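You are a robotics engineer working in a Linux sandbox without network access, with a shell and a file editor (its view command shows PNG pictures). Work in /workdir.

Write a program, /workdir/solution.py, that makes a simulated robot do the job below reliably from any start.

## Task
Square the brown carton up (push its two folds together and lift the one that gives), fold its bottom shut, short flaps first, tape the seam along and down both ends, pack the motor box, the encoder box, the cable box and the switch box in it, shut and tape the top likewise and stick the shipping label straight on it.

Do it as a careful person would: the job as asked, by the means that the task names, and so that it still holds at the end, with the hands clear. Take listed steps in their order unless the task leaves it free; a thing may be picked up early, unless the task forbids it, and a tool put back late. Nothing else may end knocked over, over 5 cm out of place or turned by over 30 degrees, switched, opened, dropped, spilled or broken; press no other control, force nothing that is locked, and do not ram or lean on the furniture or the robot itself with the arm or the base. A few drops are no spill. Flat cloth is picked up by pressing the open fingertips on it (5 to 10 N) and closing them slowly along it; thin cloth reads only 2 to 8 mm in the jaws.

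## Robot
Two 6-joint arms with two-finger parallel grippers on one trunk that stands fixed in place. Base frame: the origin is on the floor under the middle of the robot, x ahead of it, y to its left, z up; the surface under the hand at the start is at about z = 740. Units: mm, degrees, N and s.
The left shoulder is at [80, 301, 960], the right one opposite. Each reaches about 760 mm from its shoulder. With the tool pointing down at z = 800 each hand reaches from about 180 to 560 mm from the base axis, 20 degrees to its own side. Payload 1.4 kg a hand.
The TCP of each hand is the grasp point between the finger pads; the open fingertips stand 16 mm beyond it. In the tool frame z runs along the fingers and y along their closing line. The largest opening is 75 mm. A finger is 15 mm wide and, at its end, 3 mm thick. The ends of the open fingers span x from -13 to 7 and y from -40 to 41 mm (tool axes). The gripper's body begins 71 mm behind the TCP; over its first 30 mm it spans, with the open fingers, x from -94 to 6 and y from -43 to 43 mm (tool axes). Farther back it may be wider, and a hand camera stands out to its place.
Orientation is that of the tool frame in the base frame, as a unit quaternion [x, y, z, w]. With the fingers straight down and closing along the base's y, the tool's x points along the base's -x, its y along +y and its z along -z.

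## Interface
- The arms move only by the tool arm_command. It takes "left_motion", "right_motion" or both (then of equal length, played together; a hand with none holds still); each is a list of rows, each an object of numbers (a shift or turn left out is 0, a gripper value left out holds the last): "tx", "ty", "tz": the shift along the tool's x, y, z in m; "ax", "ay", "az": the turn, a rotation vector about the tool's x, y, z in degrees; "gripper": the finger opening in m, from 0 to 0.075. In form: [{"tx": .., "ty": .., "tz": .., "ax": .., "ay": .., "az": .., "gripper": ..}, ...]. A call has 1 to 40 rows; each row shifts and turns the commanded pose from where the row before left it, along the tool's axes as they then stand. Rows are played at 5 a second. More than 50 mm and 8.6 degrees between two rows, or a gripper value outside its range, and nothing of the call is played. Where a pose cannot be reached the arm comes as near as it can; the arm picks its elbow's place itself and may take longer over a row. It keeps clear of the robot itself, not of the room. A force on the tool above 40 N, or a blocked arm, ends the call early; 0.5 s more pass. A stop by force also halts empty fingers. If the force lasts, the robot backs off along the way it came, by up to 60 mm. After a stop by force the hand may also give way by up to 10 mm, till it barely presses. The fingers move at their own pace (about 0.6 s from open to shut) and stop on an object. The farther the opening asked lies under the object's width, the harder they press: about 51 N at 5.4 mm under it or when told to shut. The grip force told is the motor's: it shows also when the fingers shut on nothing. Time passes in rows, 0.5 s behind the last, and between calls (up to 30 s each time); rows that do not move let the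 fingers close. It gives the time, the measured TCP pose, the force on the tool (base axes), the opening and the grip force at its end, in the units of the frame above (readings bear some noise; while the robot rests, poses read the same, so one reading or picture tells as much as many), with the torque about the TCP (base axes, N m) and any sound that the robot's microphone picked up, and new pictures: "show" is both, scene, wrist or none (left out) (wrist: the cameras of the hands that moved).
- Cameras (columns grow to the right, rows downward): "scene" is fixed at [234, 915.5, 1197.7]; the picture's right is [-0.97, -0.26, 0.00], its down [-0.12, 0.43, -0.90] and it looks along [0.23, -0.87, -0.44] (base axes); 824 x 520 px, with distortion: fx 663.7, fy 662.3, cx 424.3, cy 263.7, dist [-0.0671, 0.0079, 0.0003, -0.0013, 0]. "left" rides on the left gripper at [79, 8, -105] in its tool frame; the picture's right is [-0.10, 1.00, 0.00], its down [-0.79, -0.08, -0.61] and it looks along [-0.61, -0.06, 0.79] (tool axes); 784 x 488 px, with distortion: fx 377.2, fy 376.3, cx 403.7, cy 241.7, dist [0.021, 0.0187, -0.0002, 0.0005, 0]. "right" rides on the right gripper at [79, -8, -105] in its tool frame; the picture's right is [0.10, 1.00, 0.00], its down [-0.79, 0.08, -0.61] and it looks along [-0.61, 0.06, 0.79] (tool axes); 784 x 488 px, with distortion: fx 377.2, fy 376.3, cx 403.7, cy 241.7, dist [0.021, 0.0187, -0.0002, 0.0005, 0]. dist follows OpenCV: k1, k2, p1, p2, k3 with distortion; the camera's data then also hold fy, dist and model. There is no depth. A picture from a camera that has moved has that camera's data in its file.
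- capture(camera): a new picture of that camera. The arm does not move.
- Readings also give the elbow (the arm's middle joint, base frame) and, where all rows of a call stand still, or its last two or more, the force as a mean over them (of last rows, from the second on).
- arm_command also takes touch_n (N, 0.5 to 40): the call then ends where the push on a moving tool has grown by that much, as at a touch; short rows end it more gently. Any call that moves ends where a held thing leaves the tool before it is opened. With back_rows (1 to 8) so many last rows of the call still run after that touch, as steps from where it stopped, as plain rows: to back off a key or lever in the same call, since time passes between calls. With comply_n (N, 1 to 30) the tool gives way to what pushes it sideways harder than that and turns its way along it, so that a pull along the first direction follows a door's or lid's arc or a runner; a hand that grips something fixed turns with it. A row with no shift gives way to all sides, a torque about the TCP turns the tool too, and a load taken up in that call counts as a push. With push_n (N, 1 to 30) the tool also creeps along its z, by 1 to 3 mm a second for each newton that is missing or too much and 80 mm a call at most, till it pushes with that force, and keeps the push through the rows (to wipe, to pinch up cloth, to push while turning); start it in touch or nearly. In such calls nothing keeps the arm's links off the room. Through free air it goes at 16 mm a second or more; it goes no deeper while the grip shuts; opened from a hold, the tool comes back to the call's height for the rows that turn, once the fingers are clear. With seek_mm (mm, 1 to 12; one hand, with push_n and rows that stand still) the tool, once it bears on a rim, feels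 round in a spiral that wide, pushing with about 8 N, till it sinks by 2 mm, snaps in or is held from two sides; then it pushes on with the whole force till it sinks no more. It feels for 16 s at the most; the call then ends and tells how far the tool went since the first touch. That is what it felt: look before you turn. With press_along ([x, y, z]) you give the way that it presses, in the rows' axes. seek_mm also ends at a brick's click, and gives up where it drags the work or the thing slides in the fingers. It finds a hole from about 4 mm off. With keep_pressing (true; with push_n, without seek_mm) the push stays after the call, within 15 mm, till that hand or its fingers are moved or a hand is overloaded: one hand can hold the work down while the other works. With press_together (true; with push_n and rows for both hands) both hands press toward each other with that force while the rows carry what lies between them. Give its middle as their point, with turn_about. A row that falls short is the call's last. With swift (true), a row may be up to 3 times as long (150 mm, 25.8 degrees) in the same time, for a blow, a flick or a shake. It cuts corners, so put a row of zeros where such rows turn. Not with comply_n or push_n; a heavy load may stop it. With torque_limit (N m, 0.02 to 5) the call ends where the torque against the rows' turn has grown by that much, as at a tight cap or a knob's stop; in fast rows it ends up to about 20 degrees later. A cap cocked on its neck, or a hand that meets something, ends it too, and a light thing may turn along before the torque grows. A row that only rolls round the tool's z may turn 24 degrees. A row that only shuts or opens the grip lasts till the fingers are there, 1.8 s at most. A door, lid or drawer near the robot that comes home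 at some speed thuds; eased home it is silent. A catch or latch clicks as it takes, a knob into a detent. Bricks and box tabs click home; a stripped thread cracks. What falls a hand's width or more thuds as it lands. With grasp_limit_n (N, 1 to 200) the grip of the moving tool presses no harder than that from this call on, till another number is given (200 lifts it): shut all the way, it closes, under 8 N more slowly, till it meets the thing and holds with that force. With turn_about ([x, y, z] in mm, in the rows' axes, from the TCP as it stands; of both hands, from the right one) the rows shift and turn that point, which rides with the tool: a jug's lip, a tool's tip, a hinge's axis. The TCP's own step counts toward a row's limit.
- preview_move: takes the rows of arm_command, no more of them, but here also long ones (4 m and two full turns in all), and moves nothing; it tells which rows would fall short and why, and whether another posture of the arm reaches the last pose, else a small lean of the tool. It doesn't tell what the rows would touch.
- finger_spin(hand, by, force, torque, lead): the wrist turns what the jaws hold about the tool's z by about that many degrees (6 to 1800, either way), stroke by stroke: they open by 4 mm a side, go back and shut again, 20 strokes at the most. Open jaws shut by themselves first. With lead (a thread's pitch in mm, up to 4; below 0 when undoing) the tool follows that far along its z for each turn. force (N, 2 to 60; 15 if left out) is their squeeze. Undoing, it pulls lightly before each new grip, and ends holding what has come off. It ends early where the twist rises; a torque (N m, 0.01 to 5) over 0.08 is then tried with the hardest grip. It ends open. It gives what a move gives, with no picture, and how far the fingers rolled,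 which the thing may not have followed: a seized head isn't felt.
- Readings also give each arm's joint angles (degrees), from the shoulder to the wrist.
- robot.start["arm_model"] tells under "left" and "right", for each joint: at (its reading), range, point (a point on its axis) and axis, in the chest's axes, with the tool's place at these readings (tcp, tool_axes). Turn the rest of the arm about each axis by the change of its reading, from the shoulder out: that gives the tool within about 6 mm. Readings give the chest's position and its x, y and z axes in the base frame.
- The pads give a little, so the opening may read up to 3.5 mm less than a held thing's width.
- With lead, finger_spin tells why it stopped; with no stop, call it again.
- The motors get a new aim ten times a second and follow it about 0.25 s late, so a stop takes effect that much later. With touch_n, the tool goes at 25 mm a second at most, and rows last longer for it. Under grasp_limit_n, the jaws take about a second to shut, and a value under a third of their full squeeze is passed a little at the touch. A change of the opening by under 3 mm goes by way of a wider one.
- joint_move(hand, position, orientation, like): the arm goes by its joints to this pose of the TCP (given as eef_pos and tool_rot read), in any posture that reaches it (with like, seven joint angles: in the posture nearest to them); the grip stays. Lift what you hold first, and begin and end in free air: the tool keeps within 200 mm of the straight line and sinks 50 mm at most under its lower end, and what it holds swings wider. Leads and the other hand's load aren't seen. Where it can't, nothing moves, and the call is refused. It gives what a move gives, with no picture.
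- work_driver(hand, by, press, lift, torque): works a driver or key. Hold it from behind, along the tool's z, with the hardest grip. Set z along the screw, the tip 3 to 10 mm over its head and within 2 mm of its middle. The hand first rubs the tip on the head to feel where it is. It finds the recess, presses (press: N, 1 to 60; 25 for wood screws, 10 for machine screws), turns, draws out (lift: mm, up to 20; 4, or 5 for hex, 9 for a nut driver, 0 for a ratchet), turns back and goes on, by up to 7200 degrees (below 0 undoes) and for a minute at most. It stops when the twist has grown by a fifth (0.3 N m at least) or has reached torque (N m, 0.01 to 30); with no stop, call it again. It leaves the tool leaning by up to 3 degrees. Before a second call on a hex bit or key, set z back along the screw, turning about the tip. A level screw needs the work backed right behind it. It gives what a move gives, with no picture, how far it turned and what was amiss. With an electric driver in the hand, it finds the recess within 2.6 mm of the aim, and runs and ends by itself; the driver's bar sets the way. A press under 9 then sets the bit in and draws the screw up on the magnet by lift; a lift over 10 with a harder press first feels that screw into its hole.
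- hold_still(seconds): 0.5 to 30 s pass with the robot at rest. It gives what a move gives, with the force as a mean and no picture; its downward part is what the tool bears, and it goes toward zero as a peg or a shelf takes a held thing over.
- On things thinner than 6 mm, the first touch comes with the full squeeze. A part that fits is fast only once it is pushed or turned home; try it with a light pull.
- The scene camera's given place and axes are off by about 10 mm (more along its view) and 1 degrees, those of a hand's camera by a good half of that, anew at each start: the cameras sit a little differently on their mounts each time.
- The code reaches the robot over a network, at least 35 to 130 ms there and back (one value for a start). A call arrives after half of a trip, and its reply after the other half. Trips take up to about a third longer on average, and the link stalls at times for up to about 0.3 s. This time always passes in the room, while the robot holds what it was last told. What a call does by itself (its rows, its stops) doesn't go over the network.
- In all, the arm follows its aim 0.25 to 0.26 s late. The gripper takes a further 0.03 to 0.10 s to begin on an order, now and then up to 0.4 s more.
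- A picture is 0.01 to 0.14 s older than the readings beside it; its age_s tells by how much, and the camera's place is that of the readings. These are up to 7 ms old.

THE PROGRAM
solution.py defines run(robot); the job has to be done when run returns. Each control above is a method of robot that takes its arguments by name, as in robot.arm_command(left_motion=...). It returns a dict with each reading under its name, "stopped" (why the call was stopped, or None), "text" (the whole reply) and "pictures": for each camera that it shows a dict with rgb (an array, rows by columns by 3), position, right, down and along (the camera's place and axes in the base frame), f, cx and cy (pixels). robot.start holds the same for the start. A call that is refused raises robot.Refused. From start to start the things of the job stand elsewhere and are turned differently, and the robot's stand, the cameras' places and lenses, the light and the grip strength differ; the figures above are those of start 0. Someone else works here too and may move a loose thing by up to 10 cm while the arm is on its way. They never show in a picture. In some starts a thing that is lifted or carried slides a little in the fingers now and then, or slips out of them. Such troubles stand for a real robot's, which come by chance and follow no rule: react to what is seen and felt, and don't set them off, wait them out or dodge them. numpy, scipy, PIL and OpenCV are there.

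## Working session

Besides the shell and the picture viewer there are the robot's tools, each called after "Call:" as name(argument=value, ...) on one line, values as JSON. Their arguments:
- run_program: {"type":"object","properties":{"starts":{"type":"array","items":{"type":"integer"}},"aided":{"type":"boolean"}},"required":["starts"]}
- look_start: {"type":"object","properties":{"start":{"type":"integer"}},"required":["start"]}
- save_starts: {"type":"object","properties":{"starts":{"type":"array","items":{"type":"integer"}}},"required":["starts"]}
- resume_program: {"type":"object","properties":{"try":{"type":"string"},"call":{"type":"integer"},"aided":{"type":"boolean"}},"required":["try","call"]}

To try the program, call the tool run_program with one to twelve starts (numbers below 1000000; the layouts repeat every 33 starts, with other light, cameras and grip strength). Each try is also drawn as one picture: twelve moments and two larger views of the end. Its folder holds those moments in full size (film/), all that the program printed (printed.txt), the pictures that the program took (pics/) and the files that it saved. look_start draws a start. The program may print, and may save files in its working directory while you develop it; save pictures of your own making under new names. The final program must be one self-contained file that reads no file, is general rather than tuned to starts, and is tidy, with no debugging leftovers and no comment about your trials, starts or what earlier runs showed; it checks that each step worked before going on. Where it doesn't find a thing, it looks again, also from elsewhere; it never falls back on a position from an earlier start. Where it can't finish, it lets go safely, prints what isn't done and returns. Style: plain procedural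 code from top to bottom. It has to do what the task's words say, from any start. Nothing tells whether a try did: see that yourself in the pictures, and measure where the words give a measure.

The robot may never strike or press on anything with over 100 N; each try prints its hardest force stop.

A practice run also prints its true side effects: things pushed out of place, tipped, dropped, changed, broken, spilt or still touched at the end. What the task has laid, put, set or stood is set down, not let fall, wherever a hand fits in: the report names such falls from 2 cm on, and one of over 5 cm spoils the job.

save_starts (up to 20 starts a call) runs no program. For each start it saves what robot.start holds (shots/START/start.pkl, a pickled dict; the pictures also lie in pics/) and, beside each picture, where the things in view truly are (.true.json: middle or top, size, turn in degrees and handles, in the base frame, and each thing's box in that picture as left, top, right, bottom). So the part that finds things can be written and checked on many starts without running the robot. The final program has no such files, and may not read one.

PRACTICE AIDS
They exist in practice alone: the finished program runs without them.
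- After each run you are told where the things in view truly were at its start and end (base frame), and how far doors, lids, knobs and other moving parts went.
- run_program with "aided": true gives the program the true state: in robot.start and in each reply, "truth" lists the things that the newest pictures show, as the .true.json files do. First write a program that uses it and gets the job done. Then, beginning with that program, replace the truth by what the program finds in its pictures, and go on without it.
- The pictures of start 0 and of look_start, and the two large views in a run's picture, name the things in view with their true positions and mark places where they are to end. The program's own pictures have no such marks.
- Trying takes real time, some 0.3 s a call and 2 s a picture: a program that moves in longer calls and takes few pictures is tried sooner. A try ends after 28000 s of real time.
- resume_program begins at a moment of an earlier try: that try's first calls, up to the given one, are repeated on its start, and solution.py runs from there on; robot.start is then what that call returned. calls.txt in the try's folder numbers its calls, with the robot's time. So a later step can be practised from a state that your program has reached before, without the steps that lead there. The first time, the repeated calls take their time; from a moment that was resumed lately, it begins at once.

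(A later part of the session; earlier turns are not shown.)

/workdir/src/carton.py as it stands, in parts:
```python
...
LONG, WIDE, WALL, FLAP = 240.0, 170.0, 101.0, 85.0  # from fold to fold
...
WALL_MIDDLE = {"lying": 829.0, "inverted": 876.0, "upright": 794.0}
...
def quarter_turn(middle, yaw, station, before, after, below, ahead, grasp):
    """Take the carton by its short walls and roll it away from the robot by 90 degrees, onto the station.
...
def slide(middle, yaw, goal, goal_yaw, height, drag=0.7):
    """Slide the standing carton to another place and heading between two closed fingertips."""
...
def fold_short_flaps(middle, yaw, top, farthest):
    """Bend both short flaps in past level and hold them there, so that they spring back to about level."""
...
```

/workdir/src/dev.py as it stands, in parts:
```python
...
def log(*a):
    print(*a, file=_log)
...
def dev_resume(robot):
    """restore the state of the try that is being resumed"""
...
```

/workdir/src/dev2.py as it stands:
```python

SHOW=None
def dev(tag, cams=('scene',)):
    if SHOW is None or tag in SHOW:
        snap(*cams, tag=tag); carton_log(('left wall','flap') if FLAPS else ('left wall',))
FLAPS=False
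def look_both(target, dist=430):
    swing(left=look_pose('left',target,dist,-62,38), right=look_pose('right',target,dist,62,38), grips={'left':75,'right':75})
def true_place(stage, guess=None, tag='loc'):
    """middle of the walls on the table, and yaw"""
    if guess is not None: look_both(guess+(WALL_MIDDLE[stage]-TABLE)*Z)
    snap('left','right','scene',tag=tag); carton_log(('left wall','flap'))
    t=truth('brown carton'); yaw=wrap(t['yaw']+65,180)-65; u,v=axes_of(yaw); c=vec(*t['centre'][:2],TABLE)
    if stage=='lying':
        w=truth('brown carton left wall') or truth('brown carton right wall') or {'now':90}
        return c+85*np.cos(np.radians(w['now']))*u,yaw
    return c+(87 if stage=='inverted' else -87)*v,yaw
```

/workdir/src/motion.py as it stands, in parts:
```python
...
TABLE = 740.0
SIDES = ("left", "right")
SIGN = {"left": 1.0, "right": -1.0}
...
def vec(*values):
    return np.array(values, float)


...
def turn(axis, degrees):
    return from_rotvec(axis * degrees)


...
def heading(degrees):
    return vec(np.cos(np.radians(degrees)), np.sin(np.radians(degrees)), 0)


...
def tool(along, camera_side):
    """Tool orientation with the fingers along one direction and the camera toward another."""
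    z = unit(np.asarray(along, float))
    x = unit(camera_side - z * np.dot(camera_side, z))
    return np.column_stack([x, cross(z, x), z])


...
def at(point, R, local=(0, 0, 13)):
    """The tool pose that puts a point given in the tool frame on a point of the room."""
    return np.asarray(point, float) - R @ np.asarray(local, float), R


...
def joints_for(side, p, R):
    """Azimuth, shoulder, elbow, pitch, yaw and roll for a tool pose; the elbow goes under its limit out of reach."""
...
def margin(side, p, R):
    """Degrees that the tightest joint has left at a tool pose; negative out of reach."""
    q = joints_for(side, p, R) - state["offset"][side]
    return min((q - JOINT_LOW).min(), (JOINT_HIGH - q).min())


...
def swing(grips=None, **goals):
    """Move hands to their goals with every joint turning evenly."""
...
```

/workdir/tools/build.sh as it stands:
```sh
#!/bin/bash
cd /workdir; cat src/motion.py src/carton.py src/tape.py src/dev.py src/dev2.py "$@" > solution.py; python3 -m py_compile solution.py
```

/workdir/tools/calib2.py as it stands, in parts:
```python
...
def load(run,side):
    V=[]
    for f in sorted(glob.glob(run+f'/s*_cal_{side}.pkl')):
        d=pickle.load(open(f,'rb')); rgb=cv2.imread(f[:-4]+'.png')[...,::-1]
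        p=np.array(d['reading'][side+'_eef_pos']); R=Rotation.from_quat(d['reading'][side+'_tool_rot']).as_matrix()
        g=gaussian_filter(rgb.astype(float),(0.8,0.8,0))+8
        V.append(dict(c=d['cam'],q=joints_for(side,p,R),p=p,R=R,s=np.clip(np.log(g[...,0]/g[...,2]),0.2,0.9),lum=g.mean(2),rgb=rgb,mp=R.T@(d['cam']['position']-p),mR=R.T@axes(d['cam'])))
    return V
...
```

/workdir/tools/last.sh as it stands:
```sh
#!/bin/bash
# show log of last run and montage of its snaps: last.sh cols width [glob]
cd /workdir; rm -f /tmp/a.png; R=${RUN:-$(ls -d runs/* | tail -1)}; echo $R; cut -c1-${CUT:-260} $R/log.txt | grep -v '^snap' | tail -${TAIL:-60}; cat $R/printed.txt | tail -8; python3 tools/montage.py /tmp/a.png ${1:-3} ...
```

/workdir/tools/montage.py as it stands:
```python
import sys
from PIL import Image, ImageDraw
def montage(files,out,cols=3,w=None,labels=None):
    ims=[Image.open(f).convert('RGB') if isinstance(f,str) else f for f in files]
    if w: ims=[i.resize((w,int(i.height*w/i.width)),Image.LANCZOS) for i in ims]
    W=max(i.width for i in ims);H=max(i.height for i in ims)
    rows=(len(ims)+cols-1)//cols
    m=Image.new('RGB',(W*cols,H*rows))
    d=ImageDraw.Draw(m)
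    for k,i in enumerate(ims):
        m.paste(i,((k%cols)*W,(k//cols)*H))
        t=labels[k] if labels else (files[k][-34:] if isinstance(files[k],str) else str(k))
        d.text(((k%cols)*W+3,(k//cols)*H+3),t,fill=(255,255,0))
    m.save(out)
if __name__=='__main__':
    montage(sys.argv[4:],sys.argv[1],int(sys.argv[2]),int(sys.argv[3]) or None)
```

```bash
cd /workdir && ls runs/049_start4 && python3 tools/montage.py /tmp/a.png 2 600 runs/049_start4/s*loc*.png start0/pics/000_scene.png
```

```text
calls.txt
film
film.png
log.txt
pics
printed.txt
s01_crack_scene.pkl
s01_crack_scene.png
s02_arc_scene.pkl
s02_arc_scene.png
s03_back_scene.pkl
s03_back_scene.png
s04_seat_scene.pkl
s04_seat_scene.png
s05_94_scene.pkl
s05_94_scene.png
s06_top_scene.pkl
s06_top_scene.png
s07_135_scene.pkl
s07_135_scene.png
s08_loc_left.pkl
s08_loc_left.png
s09_loc_right.pkl
s09_loc_right.png
s10_loc_scene.pkl
s10_loc_scene.png
solution.py
states.pkl
```

View /tmp/a.png

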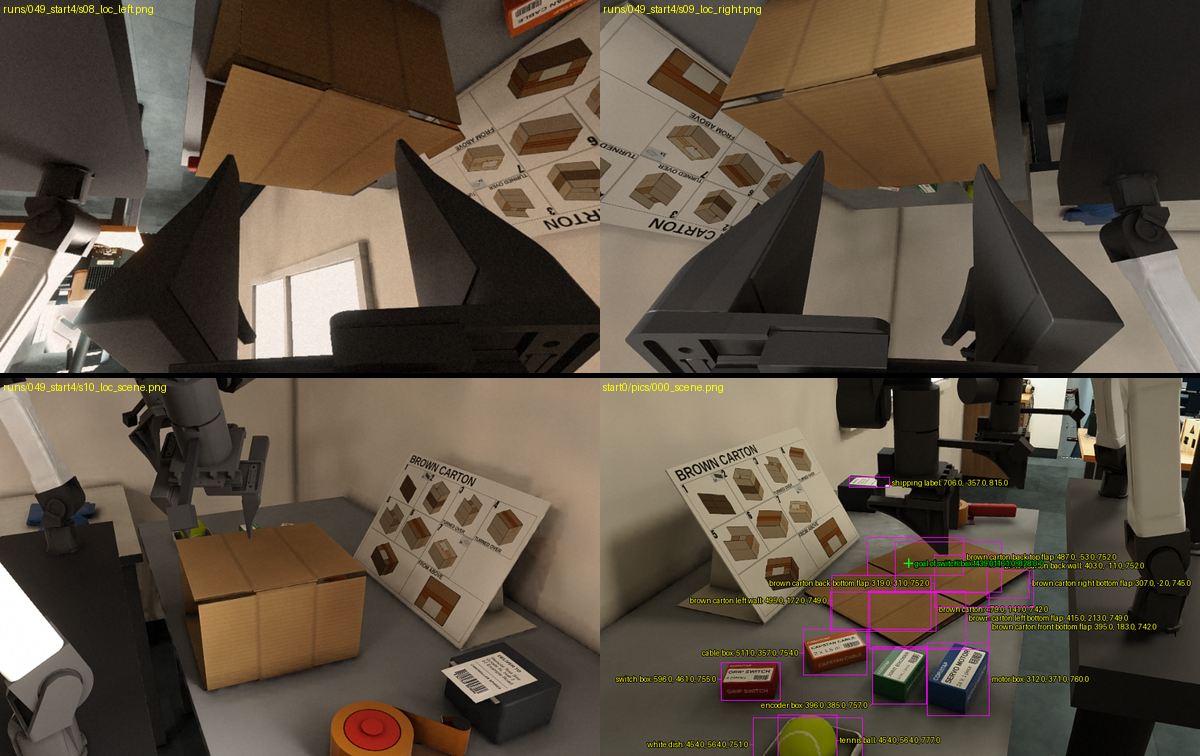

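```bash
cd /workdir && cat > /tmp/a.py <<'E'
import pickle,numpy as np
np.set_printoptions(precision=2,suppress=True)
for s in range(33):
    st=pickle.load(open(f'shots/{s}/start.pkl','rb')); c=st['pictures']['scene']
    print(s,np.round(c['position']),np.array(c['along']),round(c['f']),c['rgb'].shape[:2], '|', round(st['pictures']['left']['f']),round(st['pictures']['right']['f']), st['pictures']['left']['rgb'].shape[:2])
print({k:v for k,v in c.items() if k!='rgb'})
E
python3 /tmp/a.py; cat tools/body.py
```

```text
0 [ 234.  916. 1198.] [ 0.23 -0.87 -0.44] 664 (520, 824) | 377 377 (488, 784)
1 [   3. -826. 1296.] [ 0.4   0.78 -0.49] 624 (520, 824) | 377 377 (488, 784)
2 [ 248.  977. 1127.] [ 0.22 -0.92 -0.31] 664 (520, 824) | 377 377 (488, 784)
3 [  62. -868. 1112.] [ 0.36  0.9  -0.26] 642 (520, 824) | 377 377 (488, 784)
4 [ 166. -743. 1257.] [ 0.35  0.83 -0.44] 664 (520, 824) | 377 377 (488, 784)
5 [ -77. -849. 1120.] [ 0.55  0.78 -0.28] 622 (520, 824) | 377 377 (488, 784)
6 [-269. -983. 1105.] [ 0.61  0.77 -0.18] 664 (520, 824) | 377 377 (488, 784)
7 [ 137. -794. 1154.] [ 0.26  0.91 -0.32] 664 (520, 824) | 377 377 (488, 784)
8 [ 276. -899. 1184.] [ 0.2   0.92 -0.34] 664 (520, 824) | 377 377 (488, 784)
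9 [  45. -834. 1156.] [ 0.46  0.83 -0.31] 619 (520, 824) | 377 377 (488, 784)
10 [  28.  967. 1235.] [ 0.47 -0.78 -0.42] 664 (520, 824) | 377 377 (488, 784)
11 [ -34.  856. 1207.] [ 0.57 -0.71 -0.41] 664 (520, 824) | 377 377 (488, 784)
12 [  70. -814. 1229.] [ 0.37  0.84 -0.38] 664 (520, 824) | 377 377 (488, 784)
13 [ -142. -1065.  1392.] [ 0.49  0.78 -0.39] 664 (520, 824) | 377 377 (488, 784)
14 [ 124. -744. 1291.] [ 0.43  0.76 -0.48] 604 (520, 824) | 377 377 (488, 784)
15 [ 150. -755. 1261.] [ 0.37  0.82 -0.44] 651 (520, 824) | 377 377 (488, 784)
16 [  36. -775. 1107.] [ 0.53  0.81 -0.26] 664 (520, 824) | 377 377 (488, 784)
17 [  67.   34. 1834.] [ 0.24  0.05 -0.97] 623 (520, 824) | 377 377 (488, 784)
18 [ 148. -824. 1078.] [ 0.4   0.87 -0.28] 664 (520, 824) | 377 377 (488, 784)
19 [ 168. -822. 1224.] [ 0.34  0.84 -0.42] 638 (520, 824) | 377 377 (488, 784)
20 [   74. -1154.  1303.] [ 0.37  0.86 -0.34] 664 (520, 824) | 377 377 (488, 784)
21 [  38. -773. 1062.] [ 0.52  0.83 -0.2 ] 664 (520, 824) | 377 377 (488, 784)
22 [  173. -1166.  1361.] [ 0.29  0.88 -0.38] 664 (520, 824) | 377 377 (488, 784)
23 [ 283.  824. 1124.] [ 0.16 -0.93 -0.32] 657 (520, 824) | 377 377 (488, 784)
24 [-459.  907. 1363.] [ 0.72 -0.57 -0.4 ] 664 (520, 824) | 377 377 (488, 784)
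25 [  89. -839. 1232.] [ 0.32  0.88 -0.36] 664 (520, 824) | 377 377 (488, 784)
26 [   9. -778. 1100.] [ 0.48  0.83 -0.27] 643 (520, 824) | 377 377 (488, 784)
27 [  91.  686. 1244.] [ 0.33 -0.81 -0.48] 651 (520, 824) | 377 377 (488, 784)
28 [  90. -924. 1136.] [ 0.31  0.91 -0.28] 664 (520, 824) | 377 377 (488, 784)
29 [ 242. -856. 1279.] [ 0.19  0.87 -0.46] 617 (520, 824) | 377 377 (488, 784)
30 [  41. -799. 1132.] [ 0.55  0.77 -0.31] 664 (520, 824) | 377 377 (488, 784)
31 [ 148. -921. 1109.] [ 0.34  0.9  -0.26] 664 (520, 824) | 377 377 (488, 784)
32 [  26. -771. 1143.] [ 0.52  0.8  -0.3 ] 664 (520, 824) | 377 377 (488, 784)
{'position': array([  25.6, -771.3, 1143.4]), 'right': array([ 0.84, -0.54,  0.  ]), 'down': array([-0.16, -0.25, -0.96]), 'along': array([ 0.52,  0.8 , -0.3 ]), 'f': 663.7, 'cx': 424.3, 'cy': 263.7, 'fy': 662.3, 'dist': array([-0.07,  0.01,  0.  , -0.  ,  0.  ]), 'model': 'radial', 'age_s': 0.097}
import numpy as np
exec(open('/workdir/src/motion.py').read())
from scipy.spatial import cKDTree
np.set_printoptions(precision=1,suppress=True,linewidth=200)
def tilted(az, tilt, roll=0): return turn(Z, az) @ turn(Y, -tilt) @ DOWN @ turn(Z, roll)
def _box(lo,hi,step=10):
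    g=[np.linspace(a,b,max(2,int(np.ceil((b-a)/step))+1)) for a,b in zip(lo,hi)]
    return np.stack(np.meshgrid(*g,indexing='ij'),-1).reshape(-1,3)
def hand_pts(side,w=0):
    """points with radii in tool frame"""
    P=[]
    for z in np.arange(13,-72,-6):
        d=13-z; x0=-13-81*d/84; t=3+d*0.25
        for x in np.linspace(x0,7,max(3,int((7-x0)/8))):
            for s in (1,-1):
                P+=[(x,s*w/2,z,0),(x,s*min(w/2+t,max(43,w/2+3)),z,0)]
    P+=[(*p,0) for p in _box((-94,-43,-101),(6,43,-71))]
    P+=[(-44,0,z,31) for z in np.arange(-110,-190,-10)]
    c=vec(84,8*SIGN[side],-112); P+=[(*(c+p),0) for p in _box((-16,-16,-16),(16,16,16),16)]
    P+=[(*(vec(-14,0,-135)+(c-vec(-14,0,-135))*t),7) for t in np.linspace(0,1,10)]
    return np.array(P,float)
_c={}
def arm_pts(side,p,R,w=0,hand_only=False):
    if (side,w) not in _c: _c[side,w]=hand_pts(side,w)
    H=_c[side,w].copy(); H[:,:3]=p+H[:,:3]@R.T
    if hand_only: return H
    q=joints_for(side,p,R)
    link=lambda a: np.sin(np.radians(a))*heading(q[0])+np.cos(np.radians(a))*Z
    s=SHOULDER[side]+20*heading(q[0]); e=s+264*link(q[1]); k=e+252.2*link(q[1]+q[2]-13.75); wj=k+74*link(q[1]+q[2]+q[3])
    L=[(*(a+(b-a)*t),r) for a,b,r in ((s,e,36),(e,k,34),(k,wj,40)) for t in np.linspace(0,1,12)]
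    return np.r_[H,L]
def gap(A,B):
    d=np.linalg.norm(A[:,None,:3]-B[None,:,:3],axis=2)-A[:,None,3]-B[None,:,3]
    return d.min()
def plate_gap(A,o,e1,e2,l1,l2):
    """plate from o, spanning [0,l1] along e1 and [-l2,l2] along e2, 4 thick"""
    d=A[:,:3]-o; a=d@e1; b=d@e2; n=d@np.cross(e1,e2)
    return (np.sqrt(np.maximum(0,np.maximum(-a,a-l1))**2+np.maximum(0,abs(b)-l2)**2+n**2)-2-A[:,3])
```

```bash
cd /workdir && cat > tools/s_look.py <<'E'
exec(open('/workdir/tools/body.py').read())
def look_pose(side,target,dist,az,el,roll=0,off=28):
    d = np.cos(np.radians(el))*heading(az) - np.sin(np.radians(el))*Z
    R = turn(d, roll) @ tool(d, -Z) @ turn(Y, off)
    return target - dist*d - R @ vec(79, 8*SIGN[side], -105), R
res=[]
for name,tz,dist in (('tall',870,470),('low',820,430)):
  print(name)
  for az in (-50,-60,-70,-80,-90,-100,-110):
    row=''
    for el in (25,32,40,48,56,64):
        best=max((min(margin('left',*look_pose('left',vec(cx,cy,tz),dist,az,el,roll)) for cx,cy in ((385,0),(430,-45))),roll) for roll in (-40,-20,0,20,40))
        row+=f'  {best[0]:5.0f}({best[1]:3d})'
    print(az,row)
print(look_pose('left',vec(400,0,870),470,-80,40))
E
python3 tools/s_look.py
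```

```text
tall
-50      20( 20)     14( 20)      6( 40)     -4( 40)    -34( 40)    -53( 40)
-60      26( 40)     21( 40)     13( 40)      1( 40)    -18( 40)    -41( 40)
-70      15( 20)     21( 40)     15( 40)      5( 40)    -12( 40)    -37( 40)
-80      11( 20)      8( 20)     13( 40)      6( 40)    -10( 40)    -29( 40)
-90      -1( 20)      2( 20)      2( 40)      4( 40)    -11( 40)    -27( 40)
-100     -11( 20)     -7( 20)    -11( 40)     -2( 40)    -23( 40)    -29( 40)
-110     -29( 20)    -28( 20)    -23( 40)    -20( 40)    -22( 40)    -35( 40)
low
-50      35(  0)     34( 40)     26( 40)     15( 40)      1( 40)    -29( 40)
-60      33(  0)     35( 40)     31( 40)     20( 40)      7( 40)    -19( 40)
-70      38( 20)     37( 40)     33( 40)     24( 40)     11( 40)     -9( 40)
-80      24( 20)     28( 20)     27( 40)     25( 40)     14( 40)     -4( 40)
-90      13(  0)     17( 20)     17( 20)     18( 40)     15( 40)     -0( 40)
-100       1(  0)      4( 20)     11( 20)      3( 40)     11( 40)      1( 40)
-110     -14( 20)     -7( 20)     -1( 20)     -8( 20)     -2( 40)      0( 40)
(array([ 349.2,  242.3, 1104.3]), array([[-0.2,  1. ,  0.1],
       [ 0.9,  0.2, -0.4],
       [-0.4,  0. , -0.9]]))
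```

```bash
cd /workdir && python3 - <<'E'
s=open('src/dev2.py').read()
a=s.index('def look_both'); b=s.index('def true_place')
s=s[:a]+'''def look_pose(side, target, distance, azimuth, elevation, roll=0.0, off=28):
    d = np.cos(np.radians(elevation)) * heading(azimuth) - np.sin(np.radians(elevation)) * Z
    R = turn(d, roll) @ tool(d, -Z) @ turn(Y, off)
    return at(target - distance * d, R, (79, 8 * SIGN[side], -105))
def look_both(target):
    el=np.interp(target[2],(800,870),(44,35))
    swing(grips={'left':75,'right':75},**{s:look_pose(s,target,455,-66*SIGN[s],el,25*SIGN[s]) for s in SIDES})
LOOK={'lying':830,'inverted':870,'upright':820}
'''+s[b:].replace("look_both(guess+(WALL_MIDDLE[stage]-TABLE)*Z)","look_both(guess+(LOOK[stage]-TABLE)*Z)")
open('src/dev2.py','w').write(s)
E
cat > exp/p2.py <<'E'
def run(robot):
    global FLAPS
    dev_resume(robot)
    station=vec(400,0,TABLE); ts=vec(400,-45,TABLE)
    m,yaw=true_place('lying',station); log(m,yaw)
    quarter_turn(m,yaw,station,'lying','inverted',89,136,(0,20))
    FLAPS=True
    m,yaw=true_place('inverted',station); log(m,yaw)
    fold_short_flaps(m,yaw,930,151)
    m,yaw=true_place('inverted',station); log(m,yaw)
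    slide(m,yaw,ts,-40,890)
    m,yaw=true_place('inverted',ts); log(m,yaw)
E
tools/build.sh exp/p2.py
```

```text
(no output)
```

Call:
resume_program(try="049_start4", call=25, aided=true)

```text
start 4: the program crashed; ended at 94 s after 32 calls; force stops 0; side effects: spares carton right is still touched; spares carton left is still touched; picture: runs/050_start4/film.png
truly, at the start (base frame, mm): brown carton middle [430.0, 105.0, 742.0], turned -90.0 degrees; motor box middle [492.0, 329.0, 760.0], turned -51.0 degrees; brown carton inside top [385.0, 105.0, 828.0], turned -90.0 degrees; encoder box middle [512.0, 459.0, 757.0], turned -89.0 degrees; cable box middle [634.0, 184.0, 754.0], turned -118.0 degrees; switch box middle [625.0, 440.0, 755.0], turned 146.0 degrees; shipping label middle [625.0, -335.0, 815.0], turned -90.0 degrees; tennis ball middle [360.0, 500.0, 777.0], turned -90.0 degrees; brown carton back bottom flap middle [336.0, -65.0, 752.0], turned to 0.0 degrees (shut 90.0, open 0.0); brown carton right bottom flap middle [340.0, -100.0, 745.0], turned to -0.0 degrees (shut 90.0, open 0.0); white dish middle [360.0, 500.0, 751.0], turned -90.0 degrees; brown carton back wall middle [430.0, -65.0, 752.0], turned to 178.0 degrees (shut 90.0, open 0.0); brown carton front bottom flap middle [336.0, 105.0, 742.0], turned to 0.0 degrees (shut 90.0, open 0.0); brown carton right wall middle [430.0, -100.0, 745.0], turned to 2.0 degrees (shut 90.0, open 0.0); blue shorts middle [26.0, 643.0, 766.0], its own corners (two of the hem, then the upper outer ends) [[76.0, 628.0, 741.0], [-6.0, 598.0, 741.0], [-17.0, 655.0, 761.0], [-9.0, 674.0, 741.0]], the middle of its top edge [-56.0, 623.0, 759.0], 28% lying open; brown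 carton left bottom flap middle [340.0, 140.0, 749.0], turned to 0.0 degrees (shut 90.0, open 0.0)
truly, at the end (base frame, mm): brown carton middle [347.0, -107.0, 876.0], turned -40.0 degrees; brown carton inside top [402.0, -40.0, 921.0], turned -40.0 degrees; cable box middle [634.0, 184.0, 754.0], turned -118.0 degrees; shipping label middle [625.0, -335.0, 815.0], turned -90.0 degrees; brown carton left wall middle [310.0, 36.0, 876.0], turned to 88.4 degrees (shut 90.0, open 0.0); brown carton right wall middle [498.0, -119.0, 876.0], turned to 88.4 degrees (shut 90.0, open 0.0); brown carton left bottom flap middle [342.0, 7.0, 923.0], turned to 90.5 degrees (shut 90.0, open 0.0); brown carton right bottom flap middle [465.0, -91.0, 922.0], turned to 91.8 degrees (shut 90.0, open 0.0); brown carton right top flap middle [498.0, -119.0, 787.0], turned to -0.0 degrees (shut 90.0, open 0.0); brown carton left top flap middle [310.0, 36.0, 787.0], turned to 0.0 degrees (shut 90.0, open 0.0); brown carton front bottom flap middle [347.0, -107.0, 970.0], turned to 0.5 degrees (shut 90.0, open 0.0); brown carton back wall middle [461.0, 24.0, 876.0], turned to 91.6 degrees (shut 90.0, open 0.0); brown carton back bottom flap middle [461.0, 24.0, 970.0], turned to 0.0 degrees (shut 90.0, open 0.0); brown carton front top flap middle [347.0, -107.0, 783.0], turned to 0.4 degrees (shut 90.0, open 0.0); red tape gun middle [394.0, -356.0, 769.0], turned 10.0 degrees; label feeder middle [651.0, -335.0, 777.0], turned -90.0 degrees
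truly, parts that move: brown carton back bottom flap turns from 90 (shut) to 0 (open) degrees: 0 at the start, 0 to 0 on the way, 0 at the end; brown carton right bottom flap turns from 90 (shut) to 0 (open) degrees: -0 at the start, -0 to 154 on the way, 91.8 at the end; brown carton back wall turns from 90 (shut) to 0 (open) degrees: 178 at the start, 45 to 178 on the way, 91.6 at the end; brown carton front bottom flap turns from 90 (shut) to 0 (open) degrees: 0 at the start, 0 to 0.5 on the way, 0.5 at the end; brown carton right wall turns from 90 (shut) to 0 (open) degrees: 2 at the start, 2 to 135 on the way, 88.4 at the end; brown carton left bottom flap turns from 90 (shut) to 0 (open) degrees: 0 at the start, 0 to 152.1 on the way, 90.5 at the end; brown carton left wall turns from 90 (shut) to 0 (open) degrees: 2 at the start, 2 to 135 on the way, 88.4 at the end; brown carton left top flap turns from 90 (shut) to 0 (open) degrees: 0 at the start, 0 to 0 on the way, 0 at the end
Traceback (most recent call last):
  File "solution.py", line 630, in run
    slide(m,yaw,ts,-40,890)
    ~~~~~^^^^^^^^^^^^^^^^^^
  File "solution.py", line 413, in slide
    move(speed=80, **both([hold(1, 20), hold(1, 25, back=80)]))
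                                        ~~~~^^^^^^^^^^^^^^^^
  File "solution.py", line 405, in hold
    poses[side] = pressing(side, at(spot, R), push * n - (t > 0) * (push > 0) * drag * SIGN[side] * np.sign(goal_yaw - yaw) * v)
                  ~~~~~~~~^^^^^^^^^^^^^^^^^^^^^^^^^^^^^^^^^^^^^^^^^^^^^^^^^^^^^^^^^^^^^^^^^^^^^^^^^^^^^^^^^^^^^^^^^^^^^^^^^^^^^^
  File "solution.py", line 131, in pressing
    check_reach(side, [pose])
    ~~~~~~~~~~~^^^^^^^^^^^^^^
  File "solution.py", line 188, in check_reach
    raise Failed(f"the {side} hand cannot reach {np.round(p)}")
<run_path>.Failed: the right hand cannot reach [ 518. -216.  946.]
```

```bash
cd /workdir && CUT=200 tools/last.sh 4 400
```

```text
runs/050_start4
resumed /workdir/runs/049_start4/states.pkl 25
#26 t=42.9 rt=1  L[ 289.1  210.1 1053.5] e[ 0.8 -1.7  2.2] F[1. 0. 1.] w75.1 R[ 290.  -210.9 1051.6] e[1.7 0.8 0.4] F[-0.6 -0.9 -1.5] w74.7 
   TRUE c[395.0, -6.0, 742.0] yaw-93.0 tilt0 babo=0.0 bato=0.0 frbo=0.5 lebo=0.0 leto=0.0 lewa=86.3 ribo=-0.0 rito=-0.0
[394.7 -11.5 740. ] -93.0
#30 t=48.8 rt=10  L[405.6 181.5 911.9] e[ 2.5 -1.3  1.8] F[ 0.6 -0.1  0.2] w75.1 R[ 384.2 -205.1  910.7] e[1.4 0.5 0.7] F[0.2 0.1 0.5] w74.7 
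#31 t=49.8 rt=12  L[404.1 155.7 853.1] e[ 2.4 -0.2  3.1] F[ 0.3 -0.2  1.4] w75.1 R[ 384.9 -176.9  852.7] e[0.7 1.8 2.7] F[ 0.4 -0.4  1.7] w74.7 
#32 t=51.4 rt=14  L[399.1 127.2 855.5] e[8.5 9.9 0.6] F[-0.1  6.3 -1.7] w75.1 R[ 382.2 -148.2  855.1] e[ 4.7 -7.5  0.1] F[ 0.2 -6.2  0.9] w74.7 
   TRUE c[398.0, -13.0, 742.0] yaw-93.0 tilt0 lewa=90.6
#34 t=57.1 rt=25  L[421.7 138.1 902.2] e[ 1.7 10.7 -5.2] F[-4.4  4.1 -0.9] w75.1 R[ 421.1 -138.7  901.7] e[  1.1 -11.3  -5.6] F[-3.9 -6.   0. ] w74.7 
#35 t=58.5 rt=28  L[422.4 139.1 884.8] e[ 2.3 11.7  2.5] F[-3.1  5.6  3.5] w75.1 R[ 423.5 -138.1  889.5] e[  3.5 -10.7   7.2] F[-0.8 -4.7  3. ] w74.7 
   TRUE c[299.0, 0.0, 876.0] yaw-92.0 tilt90 lewa=92.5
#37 t=61.3 rt=33  L[421.3 228.7 967.4] e[ 1.8 -0.8 -0.6] F[ 1.1 -0.1 -1.3] w75.1 R[ 419.8 -229.6  965.3] e[ 0.3 -0.1 -2.7] F[ 1.   0.1 -0.4] w74.7 
#38 t=68.0 rt=40  L[ 282.8  228.8 1071.3] e[ 2.2 -0.1  2.4] F[-0.6  0.5  0.3] w75.1 R[ 282.4 -227.3 1068. ] e[ 1.8  1.6 -1. ] F[-1.3  0.  -0.7] w74.7 
   TRUE c[299.0, 0.0, 876.0] yaw-92.0 tilt90 babo=0.0 bato=0.3 frbo=0.5 frto=1.2 lebo=0.0 leto=0.0 lewa=92.3 ribo=-0.0 rito=-0.0
[385.9  -3.  740. ] -92.0
#42 t=69.6 rt=46  L[ 394.1  191.  1021.1] e[1.4 0.  2.8] F[-3.7 -0.9 -3.3] w0.0 R[ 376.3 -197.2 1017.7] e[-2.9 -0.2 -0.5] F[-2.3  0.8 -1.3] w0.0 
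#43 t=70.6 rt=47  L[391.5 148.4 995.2] e[0.3 0.5 3.9] F[ 0.4 -0.3  0.7] w0.0 R[ 381.  -153.8  992.5] e[0.3 0.2 1.2] F[ 1.2 -0.4  0.9] w0.0 
#44 t=73.6 rt=52  L[389.2  92.8 892.2] e[  6.8 -18.9  11.6] F[ 0.1 -2.2  2. ] w0.0 R[382.6 -98.7 887.5] e[ 8.7 19.1  7.1] F[-1.9  1.1  0.7] w0.0 
   TRUE c[299.0, -1.0, 876.0] yaw-92.0 tilt90 babo=0.0 bato=1.0 frbo=0.5 frto=0.5 lebo=151.8 leto=0.0 lewa=90.8 ribo=153.7 rito=-0.0
#46 t=79.2 rt=65 {'seconds': 5} L[388.7  93.1 891.7] e[  6.4 -18.7  11.2] F[-0.3 -2.5  2.1] w0.0 R[382.4 -98.9 886.2] e[ 8.5 19.   5.9] F[-0.2  2.7  1.6] w0.0 
#47 t=81.4 rt=71  L[ 392.3   98.7 1009.6] e[ 2.8  1.  -1.4] F[-2.4  0.9 -2.5] w0.0 R[ 381.7 -103.5 1006.5] e[-0.8  0.3 -4.5] F[-4.2 -0.3 -3.4] w0.0 
   LOW MARGIN left 0.9 [ 389.5  187.7 1041. ] [-11.5  14.8  74.   85.9 -29.5  79.1]
   LOW MARGIN right 2.7 [ 382.4 -193.8 1041. ] [ 10.8  11.5  78.   83.1  29.2 -75.3]
#48 t=82.5 rt=72  L[ 391.8  188.1 1039.5] e[ 2.3  0.4 -1.6] F[-0.7  0.2 -1.4] w0.0 R[ 382.9 -193.2 1036.3] e[ 0.5  0.5 -4.7] F[ 0.8  1.2 -0.3] w0.0 
#49 t=83.9 rt=74  L[ 282.2  228.2 1071.7] e[ 1.6 -0.7  2.7] F[2.2 0.2 2. ] w74.7 R[ 281.7 -230.  1067.2] e[ 1.  -1.  -1.7] F[ 1.5 -1.6  2.1] w75.1 
   TRUE c[299.0, -1.0, 876.0] yaw-92.0 tilt90 babo=0.0 frbo=0.5 frto=0.5 lebo=90.6 leto=0.0 lewa=90.8 ribo=91.8 rito=-0.0
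[385.9  -4.  740. ] -92.0
#53 t=87.2 rt=83  L[378.9 201.3 966.5] e[-0.9  0.7  1.5] F[3.4 0.2 0.8] w0.0 R[ 323.4 -202.   944. ] e[ 0.1  0.2 -1.8] F[-1.   1.1 -0.7] w0.0 
#54 t=88.4 rt=85  L[389.  153.2 903.4] e[-0.6  1.9  3. ] F[-0.3  1.4  0.4] w0.0 R[ 369.  -159.8  894.3] e[-3.8 -1.3 -3.5] F[-1.9 -0.6 -0.1] w0.0 
#55 t=89.7 rt=87  L[386.7 128.  906.6] e[ 1.5 19.  -4.5] F[-1.7  6.5  0.9] w0.0 R[ 373.  -134.1  898.5] e[  3.6 -19.5 -12.5] F[ 0.1 -5.   0.9] w0.0 
#56 t=93.5 rt=96  L[298.7  35.9 907.2] e[-21.1  20.3 -25.1] F[-5.3  8.6 -0.2] w0.0 R[ 499.  -137.4  898.7] e[ 28.8 -21.5  -4.6] F[ 7.3 -4.   1.2] w0.0 
   TRUE c[347.0, -107.0, 876.0] yaw-40.0 tilt90 babo=0.0 frbo=0.5 frto=0.4 lebo=90.5 leto=0.0 lewa=88.4 ribo=91.8 rito=-0.0
    poses[side] = pressing(side, at(spot, R), push * n - (t > 0) * (push > 0) * drag * SIGN[side] * np.sign(goal_yaw - yaw) * v)
                  ~~~~~~~~^^^^^^^^^^^^^^^^^^^^^^^^^^^^^^^^^^^^^^^^^^^^^^^^^^^^^^^^^^^^^^^^^^^^^^^^^^^^^^^^^^^^^^^^^^^^^^^^^^^^^^
  File "solution.py", line 131, in pressing
    check_reach(side, [pose])
    ~~~~~~~~~~~^^^^^^^^^^^^^^
  File "solution.py", line 188, in check_reach
    raise Failed(f"the {side} hand cannot reach {np.round(p)}")
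<run_path>.Failed: the right hand cannot reach [ 518. -216.  946.]
```

View /tmp/a.png

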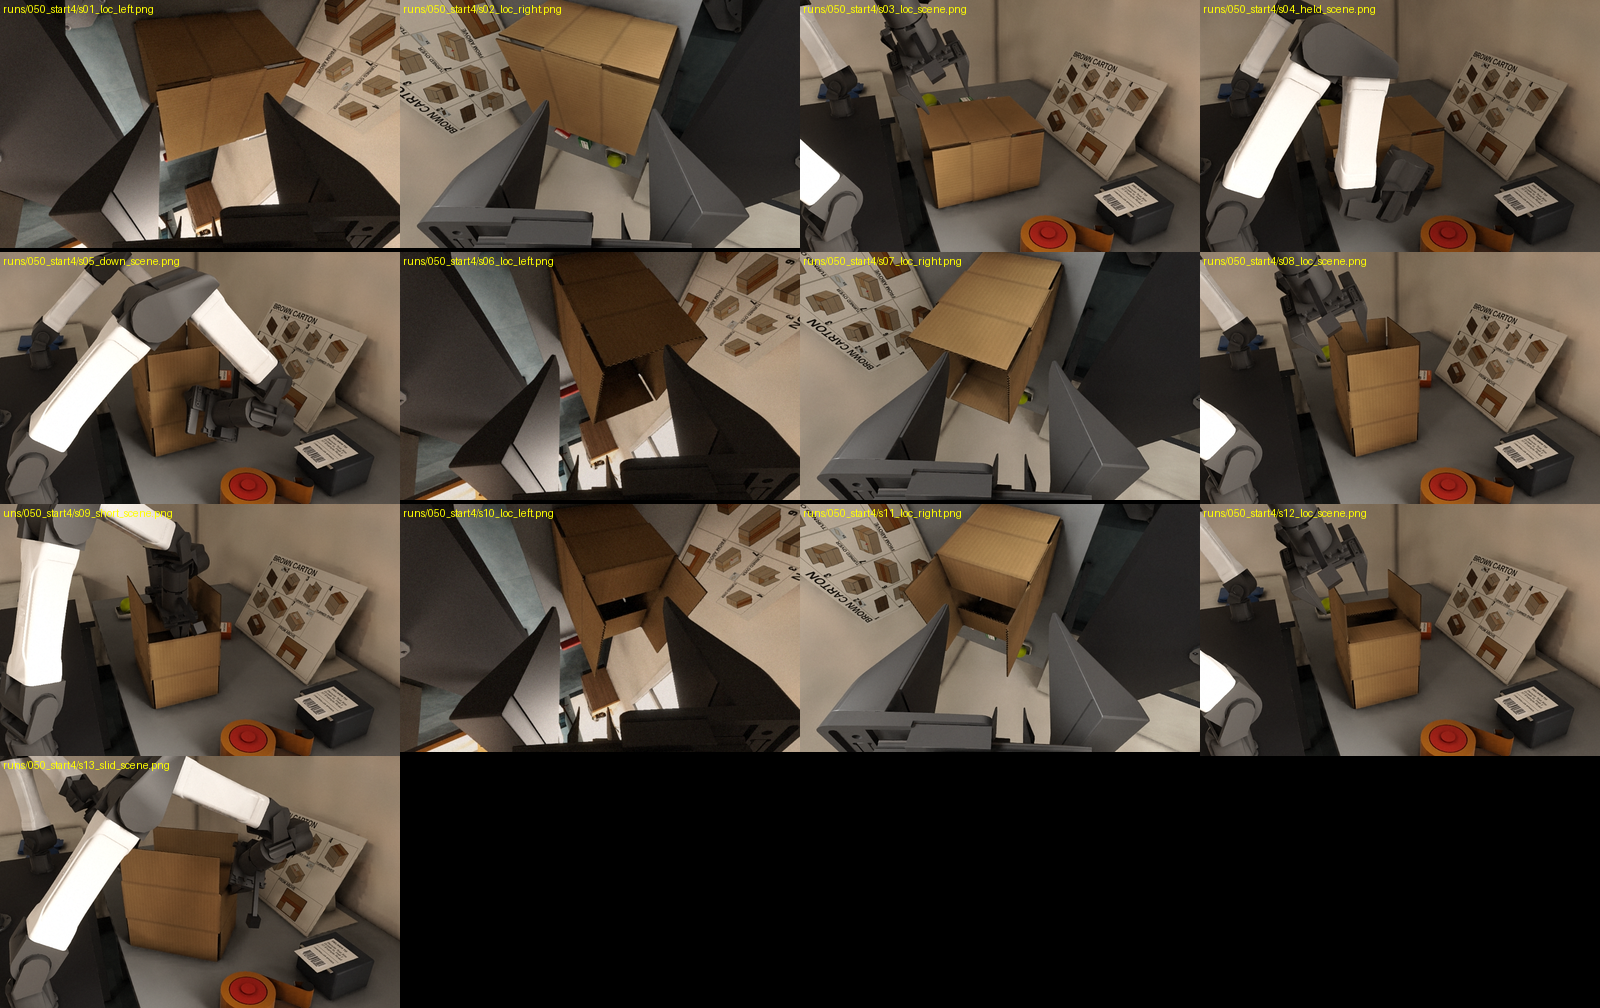

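```bash
cd /workdir && cat > /tmp/a.py <<'E'
exec(open('/workdir/tools/body.py').read())
WIDE=170;LONG=240
def hold(side,c,yaw,height,spread,pitch,gap,back,roll=90):
    u,v=heading(yaw),heading(yaw+90)
    n,a,b=SIGN[side]*u,np.radians(spread),np.radians(pitch)
    R=tool(np.cos(a)*n+np.sin(a)*(np.cos(b)*v-np.sin(b)*Z),n)@turn(Z,roll*SIGN[side])
    return at(c+(height-740)*Z-(126+gap)*n-back*R[:,2],R)
for c,yaw in ((vec(385,-45,740),-40),(vec(430,-45,740),-40),(vec(385,0,740),-90),(vec(430,0,740),-90)):
  for h in (890,820):
    for side,sp,pi in (('left',55,80),('right',58,45)):
        print(c[:2],yaw,h,side,*[joints_for(side,*hold(side,c,yaw,h,sp,pi,g,b)) for g,b in ((0,0),(20,0),(25,80))])
E
python3 /tmp/a.py
```

```text
[385. -45.] -40 890 left [-48.8  -8.7 140.2  14.5  13.2 -91.6] [-49.6 -13.5 143.9  15.8  13.6 -92.3] [-56.  -30.3 138.3  39.6  17.1 -97.8]
[385. -45.] -40 890 right [  7.   41.1  75.7  55.9  52.8 -53. ] [  5.2  45.3  68.4  61.4  53.  -55.9] [ -3.2  50.4  48.4  87.3  52.9 -69.8]
[385. -45.] -40 820 left [-48.8   3.8 148.8  -6.6  13.2 -91.6] [-49.6  -0.4 153.1  -6.6  13.6 -92.3] [-56.  -25.5 152.4  20.7  17.1 -97.8]
[385. -45.] -40 820 right [  7.   46.6  82.8  43.3  52.8 -53. ] [  5.2  50.3  76.   48.9  53.  -55.9] [ -3.2  51.4  62.5  72.2  52.9 -69.8]
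[430. -45.] -40 890 left [-41.8  -1.6 134.1  12.4   9.2 -85.7] [-41.9  -6.1 138.2  12.7   9.3 -85.8] [-45.6 -23.5 135.1  33.8  11.4 -88.8]
[430. -45.] -40 890 right [  6.3  53.8  53.1  66.7  52.9 -54. ] [  4.7  60.5  40.4  74.8  53.  -56.7] [ -2.9  69.1  -0.4 102.9  52.9 -69.3]
[430. -45.] -40 820 left [-41.8   9.8 141.9  -6.9   9.2 -85.7] [-41.9   6.  146.5  -7.7   9.3 -85.8] [-45.6 -17.8 148.3  14.8  11.4 -88.8]
[430. -45.] -40 820 right [  6.3  57.5  62.4  53.7  52.9 -54. ] [  4.7  62.6  52.4  60.7  53.  -56.7] [ -2.9  70.6  25.8  89.4  52.9 -69.3]
[385.   0.] -90 890 left [-11.7  16.8 110.3  35.3 -32.2 -13.7] [ -8.5  16.5 110.5  37.4 -33.1 -10. ] [ -0.   10.8 102.   57.2 -35.   -0.1]
[385.   0.] -90 890 right [ 17.6  -4.5 144.1 -10.3  18.9  13.1] [ 13.3  -5.8 144.9  -8.8  22.2  10.2] [  3.3 -25.8 145.7  13.8  29.6   2.7]
[385.   0.] -90 820 left [-11.7  24.7 117.5  20.2 -32.2 -13.7] [ -8.5  24.4 117.8  22.2 -33.1 -10. ] [ -0.   15.2 113.2  41.6 -35.   -0.1]
[385.   0.] -90 820 right [ 17.6  10.9 150.8 -32.4  18.9  13.1] [ 13.3   9.8 151.8 -31.3  22.2  10.2] [  3.3 -15.4 157.6  -8.6  29.6   2.7]
[430.   0.] -90 890 left [-10.4  25.9  97.4  39.9 -32.6 -12.2] [ -7.5  25.7  97.6  41.8 -33.4  -8.9] [ -0.   20.6  89.4  60.  -35.   -0. ]
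[430.   0.] -90 890 right [ 15.1   4.8 134.5  -9.5  20.9  11.3] [ 11.4   3.9 135.3  -8.3  23.7   8.7] [  2.7 -14.  138.2   9.6  30.1   2.2]
[430.   0.] -90 820 left [-10.4  32.7 104.5  26.  -32.6 -12.2] [ -7.5  32.4 104.8  27.8 -33.4  -8.9] [ -0.   24.2 100.7  45.1 -35.   -0. ]
[430.   0.] -90 820 right [ 15.1  17.8 140.4 -28.3  20.9  11.3] [ 11.4  17.  141.3 -27.4  23.7   8.7] [  2.7  -3.9 148.6 -10.9  30.1   2.2]
```

```bash
cd /workdir && cat exp/e22.py; echo ----; cat exp/e24.py exp/e25.py exp/e33.py exp/e34.py; echo ----; cat tools/s_gun.py tools/s_hold.py | head -70; python3 - <<'E'
import json,glob
for s in range(33):
    for f in glob.glob(f'/workdir/shots/{s}/pics/*.true.json'):
        T=json.load(open(f)); T=T if isinstance(T,list) else T.get('things',T)
        for t in T:
            if 'tape' in t['name']: print(s,{k:v for k,v in t.items() if k!='box'})
E
```

```text
def run(robot):
    dev_resume(robot); rb=state['robot']
    h=vec(310,-418,769); a=heading(74); G=np.column_stack([a,np.cross(Z,a),Z]); R=G@turn(Y,-TAU)@np.diag([1.,-1,-1])
    p=h+G@vec(A0,0,DN)
    move(right=[(p+60*Z,R),(p-2*Z,R)],speed=100)
    grip(right=0)
    snap('right',tag='grip'); gun_log()
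    move(right=(p+120*Z,R),speed=100); rb.hold_still(seconds=1); log(state['reading']['text'])
    snap('right','scene',tag='lift'); gun_log()
    c=vec(384,-2,930); t=heading(88)
    move(right=(p+vec(40,0,230),R),speed=100)
    swing(right=gun_pose(c-190*t-40*Z,88,0))
    rb.hold_still(seconds=1); log(state['reading']['text'])
    snap('right','scene','left',tag='pre'); gun_log()
----
def run(robot):
    dev_resume(robot); rb=state['robot']
    c=vec(386,-2,930); t=heading(88)
    def P(s,z,phi,f=(0,0)): return pressing('right',gun_pose(c+s*t+z*Z,88,phi),f[0]*t+f[1]*Z,ROLLER)
    def go(tag,*w,cams=('scene',),**k):
        move(right=[P(*x) for x in w],speed=60,**k); log('   roller',roller_now()-c,'F',force('right'))
        snap(*cams,tag=tag); gun_log(); carton_log(('bottom flap',))
    p,R=measured('left'); move(left=[(p+vec(0,5,10),R),(p+vec(0,120,60),R)],speed=100)
    swing(left=pose_for('left',vec(45,45,128,65,-73,5)))
    snap('scene','left',tag='left'); carton_log(('bottom flap',))
    go('top',(100,12,35,(1,-7)),cams=('left',))
    go('edge',(118,12,42,(1,-4)),(128,10,46,(0,-2)),(134,2,50,(-1,-1)),cams=('left',))
    go('down',(134,-30,52,(-1,-1)),cams=('left',))
    go('down',(134,-62,52,(-1,-1)),cams=('left','scene'))
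    go('tilt',(138,-64,35,(-1,-1)),cams=('left',))
    go('tilt',(144,-64,22,(-1,-1)),cams=('left','scene'))
def run(robot):
    dev_resume(robot); rb=state['robot']
    c=vec(386,-2,930); t=heading(88)
    def P(s,z,phi,f=(0,0)): return pressing('right',gun_pose(c+s*t+z*Z,88,phi),f[0]*t+f[1]*Z,ROLLER)
    def go(tag,*w,cams=('scene',),**k):
        move(right=[P(*x) for x in w],speed=60,**k); log('   roller',roller_now()-c,'F',force('right'))
        snap(*cams,tag=tag); gun_log(); carton_log(('bottom flap',))
    swing(left=pose_for('left',vec(55.0,74.2,151.1,81.1,-81.1,-24.7)))
    go('edge',(130,12,35,(1,-3)),(150,8,36,(1,0)),cams=('left',))
    go('down',(162,-10,38,(1,0)),cams=('left',))
    go('down',(162,-40,40,(1,-1)),cams=('left',))
    go('down',(158,-62,42,(1,-1)),cams=('left',))
    go('in',(135,-62,46,(0,-1)),cams=('left',))
    go('tilt',(140,-64,32,(0,-1)),cams=('left',))
    go('tilt',(146,-70,22,(0,-1)),cams=('left','scene'))
def run(robot):
    dev_resume(robot); rb=state['robot']
    c=vec(386,-2,930); t=heading(88)
    def P(s,z,phi,f=(0,0)): return pressing('right',gun_pose(c+s*t+z*Z,88,phi),f[0]*t+f[1]*Z,ROLLER)
    def go(tag,*w,cams=('scene',),**k):
        move(right=[P(*x) for x in w],speed=60,**k); log('   roller',roller_now()-c,'F',force('right'))
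        snap(*cams,tag=tag); gun_true(c,t); carton_log(('bottom flap',))
    f=(0.3,-0.5)
    go('in',(156,-5,55,f),(152,-20,60,f),(136,-20,62,f),cams=('left',))
    go('down',(128,-40,62,f),(120,-58,62,f),cams=('left',))
    go('down',(110,-58,62,f),cams=('left',))
    go('out',(150,-58,55,f),cams=('left',))
    go('out',(230,-20,35,f),cams=('left','scene'))
def preview(side,poses):
    rows,(p,R)=[],state['sent'][side]
    for p2,R2 in poses:
        step=np.r_[R.T@(p2-p)/1000,rotvec(R.T@R2)]; rows.append(dict(zip(("tx","ty","tz","ax","ay","az"),map(float,step)))); p,R=p2,R2
    return state['robot'].r.preview_move(**{side+'_motion':rows})['text']
def run(robot):
    global TAU
    begin(Spy(robot))
    swing(left=(vec(400,450,1000),DOWN),right=(vec(250,0,1000),DOWN),grips={'right':0,'left':0})
    for x in (120,150,165,180,200):
        log(x,preview('right',[(vec(x,0,z),turn(Z,180)@turn(Z,90)@DOWN) for z in range(1000,849,-5)])[:330])
    grip(right=22)
    TAU=20; c=vec(390,-40,848); t=heading(140)
    swing(right=gun_pose(c+12*Z,140,20))
    for cx in (350,390,435):
      for psi,TAU in ((125,10),(140,10),(140,20),(150,20),(150,30)):
        c=vec(cx,-40,848); t=heading(psi)
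        W=[gun_pose(c+s*t+z*Z,psi,f) for s,z,f in [(0,12,20),(110,12,38),(150,10,46)]+[(136,z,52) for z in range(0,-101,-10)]]
        log(cx,psi,TAU,preview('right',W)[:260].replace('\n',' '))
----
exec(open('/workdir/tools/s_common.py').read())
for tau in (10,15):
  for yaw in (35,45,55,65,75,90):
    o=[]
    for cx,cy in ((330,-340),(380,-340),(450,-340),(520,-340),(330,-420),(380,-420),(450,-420),(520,-420)):
        a=heading(yaw); G=np.column_stack([a,cross(Z,a),Z]); R=G@turn(Y,-tau)@np.diag([1.,-1,-1]); p=vec(cx,cy,769)+G@vec(45-94,-18,-9)
        o.append(min(marg('right',(p+dz*Z,R)) for dz in (0,120)))
    print(tau,yaw,np.round(o))
src=open('/workdir/tools/s_tape.py').read(); exec(src[:src.index('for psi,cy')])
psi=140; TAU=12; t=heading(psi); v=cross(t,Z)
def sweep(c):
    W=path(c,psi)[4:]; W=W+[((a[0]+b[0])/2,(a[1]+b[1])/2,0) for a,b in zip(W,W[1:])]
    B=np.concatenate([np.r_[arm_pts('right',*gun_pose(r,psi,f),22)[::2],gun_pts(r,psi,f)] for r,f,F in W])
    return [(cKDTree(B[B[:,3]==r,:3]),r) for r in np.unique(B[:,3])]
CS=[vec(cx,-45,z) for cx in (380,435) for z in (930,848)]; TR=[sweep(c) for c in CS]
res=[]
for s,az,tl,ro in itertools.product((0,30,60),(-130,-110,-90,-70),(40,50,58),(-90,-60,-30,0,60,90)):
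    R=tilted(az,tl,ro); G=[];M=[]
    for c,trees in zip(CS,TR):
        P=at(c+s*t+66*v,R,FINGERTIP); M.append(marg('left',P,-14*Z))
        if M[-1]<3: break
        A=arm_pts('left',*P,0); A=np.r_[A[:-120:5],A[-120:]]
        G.append(min((T.query(A[:,:3])[0]-A[:,3]-r).min() for T,r in trees))
    else:
        near=(abs((A[:,:3]-c)@v)<95)&(abs((A[:,:3]-c)@t)<130)&(np.linalg.norm(A[:,:3]-P[0],axis=1)>40)
        low=(A[:,2]-A[:,3])[near].min()-c[2] if near.any() else 99
        res.append((min(min(G),2*min(M)),s,az,tl,ro,np.round(G),np.round(M),round(low)))
for r in sorted(res,key=lambda r:-r[0])[:12]: print(r[1:])
10 {'name': 'red tape gun', 'centre': [399.0, -253.0, 769.0], 'size': [307.0, 125.0, 58.0], 'yaw': 13.0, 'tilt': 0, 'foot_top_z': [740.0, 798.0], 'handles': [[312.0, -291.0, 769.0]]}
10 {'name': 'red tape gun', 'centre': [399.0, -253.0, 769.0], 'size': [307.0, 125.0, 58.0], 'yaw': 13.0, 'tilt': 0, 'foot_top_z': [740.0, 798.0], 'handles': [[312.0, -291.0, 769.0]]}
10 {'name': 'red tape gun', 'centre': [399.0, -253.0, 769.0], 'size': [307.0, 125.0, 58.0], 'yaw': 13.0, 'tilt': 0, 'foot_top_z': [740.0, 798.0], 'handles': [[312.0, -291.0, 769.0]]}
23 {'name': 'red tape gun', 'centre': [430.0, -420.0, 769.0], 'size': [307.0, 125.0, 58.0], 'yaw': 13.0, 'tilt': 0, 'foot_top_z': [740.0, 798.0], 'handles': [[342.0, -458.0, 769.0]]}
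23 {'name': 'red tape gun', 'centre': [430.0, -420.0, 769.0], 'size': [307.0, 125.0, 58.0], 'yaw': 13.0, 'tilt': 0, 'foot_top_z': [740.0, 798.0], 'handles': [[342.0, -458.0, 769.0]]}
23 {'name': 'red tape gun', 'centre': [430.0, -420.0, 769.0], 'size': [307.0, 125.0, 58.0], 'yaw': 13.0, 'tilt': 0, 'foot_top_z': [740.0, 798.0], 'handles': [[342.0, -458.0, 769.0]]}
27 {'name': 'red tape gun', 'centre': [404.0, -392.0, 769.0], 'size': [307.0, 125.0, 58.0], 'yaw': 5.0, 'tilt': 0, 'foot_top_z': [740.0, 798.0], 'handles': [[312.0, -416.0, 769.0]]}
27 {'name': 'red tape gun', 'centre': [404.0, -392.0, 769.0], 'size': [307.0, 125.0, 58.0], 'yaw': 5.0, 'tilt': 0, 'foot_top_z': [740.0, 798.0], 'handles': [[312.0, -416.0, 769.0]]}
27 {'name': 'red tape gun', 'centre': [404.0, -392.0, 769.0], 'size': [307.0, 125.0, 58.0], 'yaw': 5.0, 'tilt': 0, 'foot_top_z': [740.0, 798.0], 'handles': [[312.0, -416.0, 769.0]]}
```

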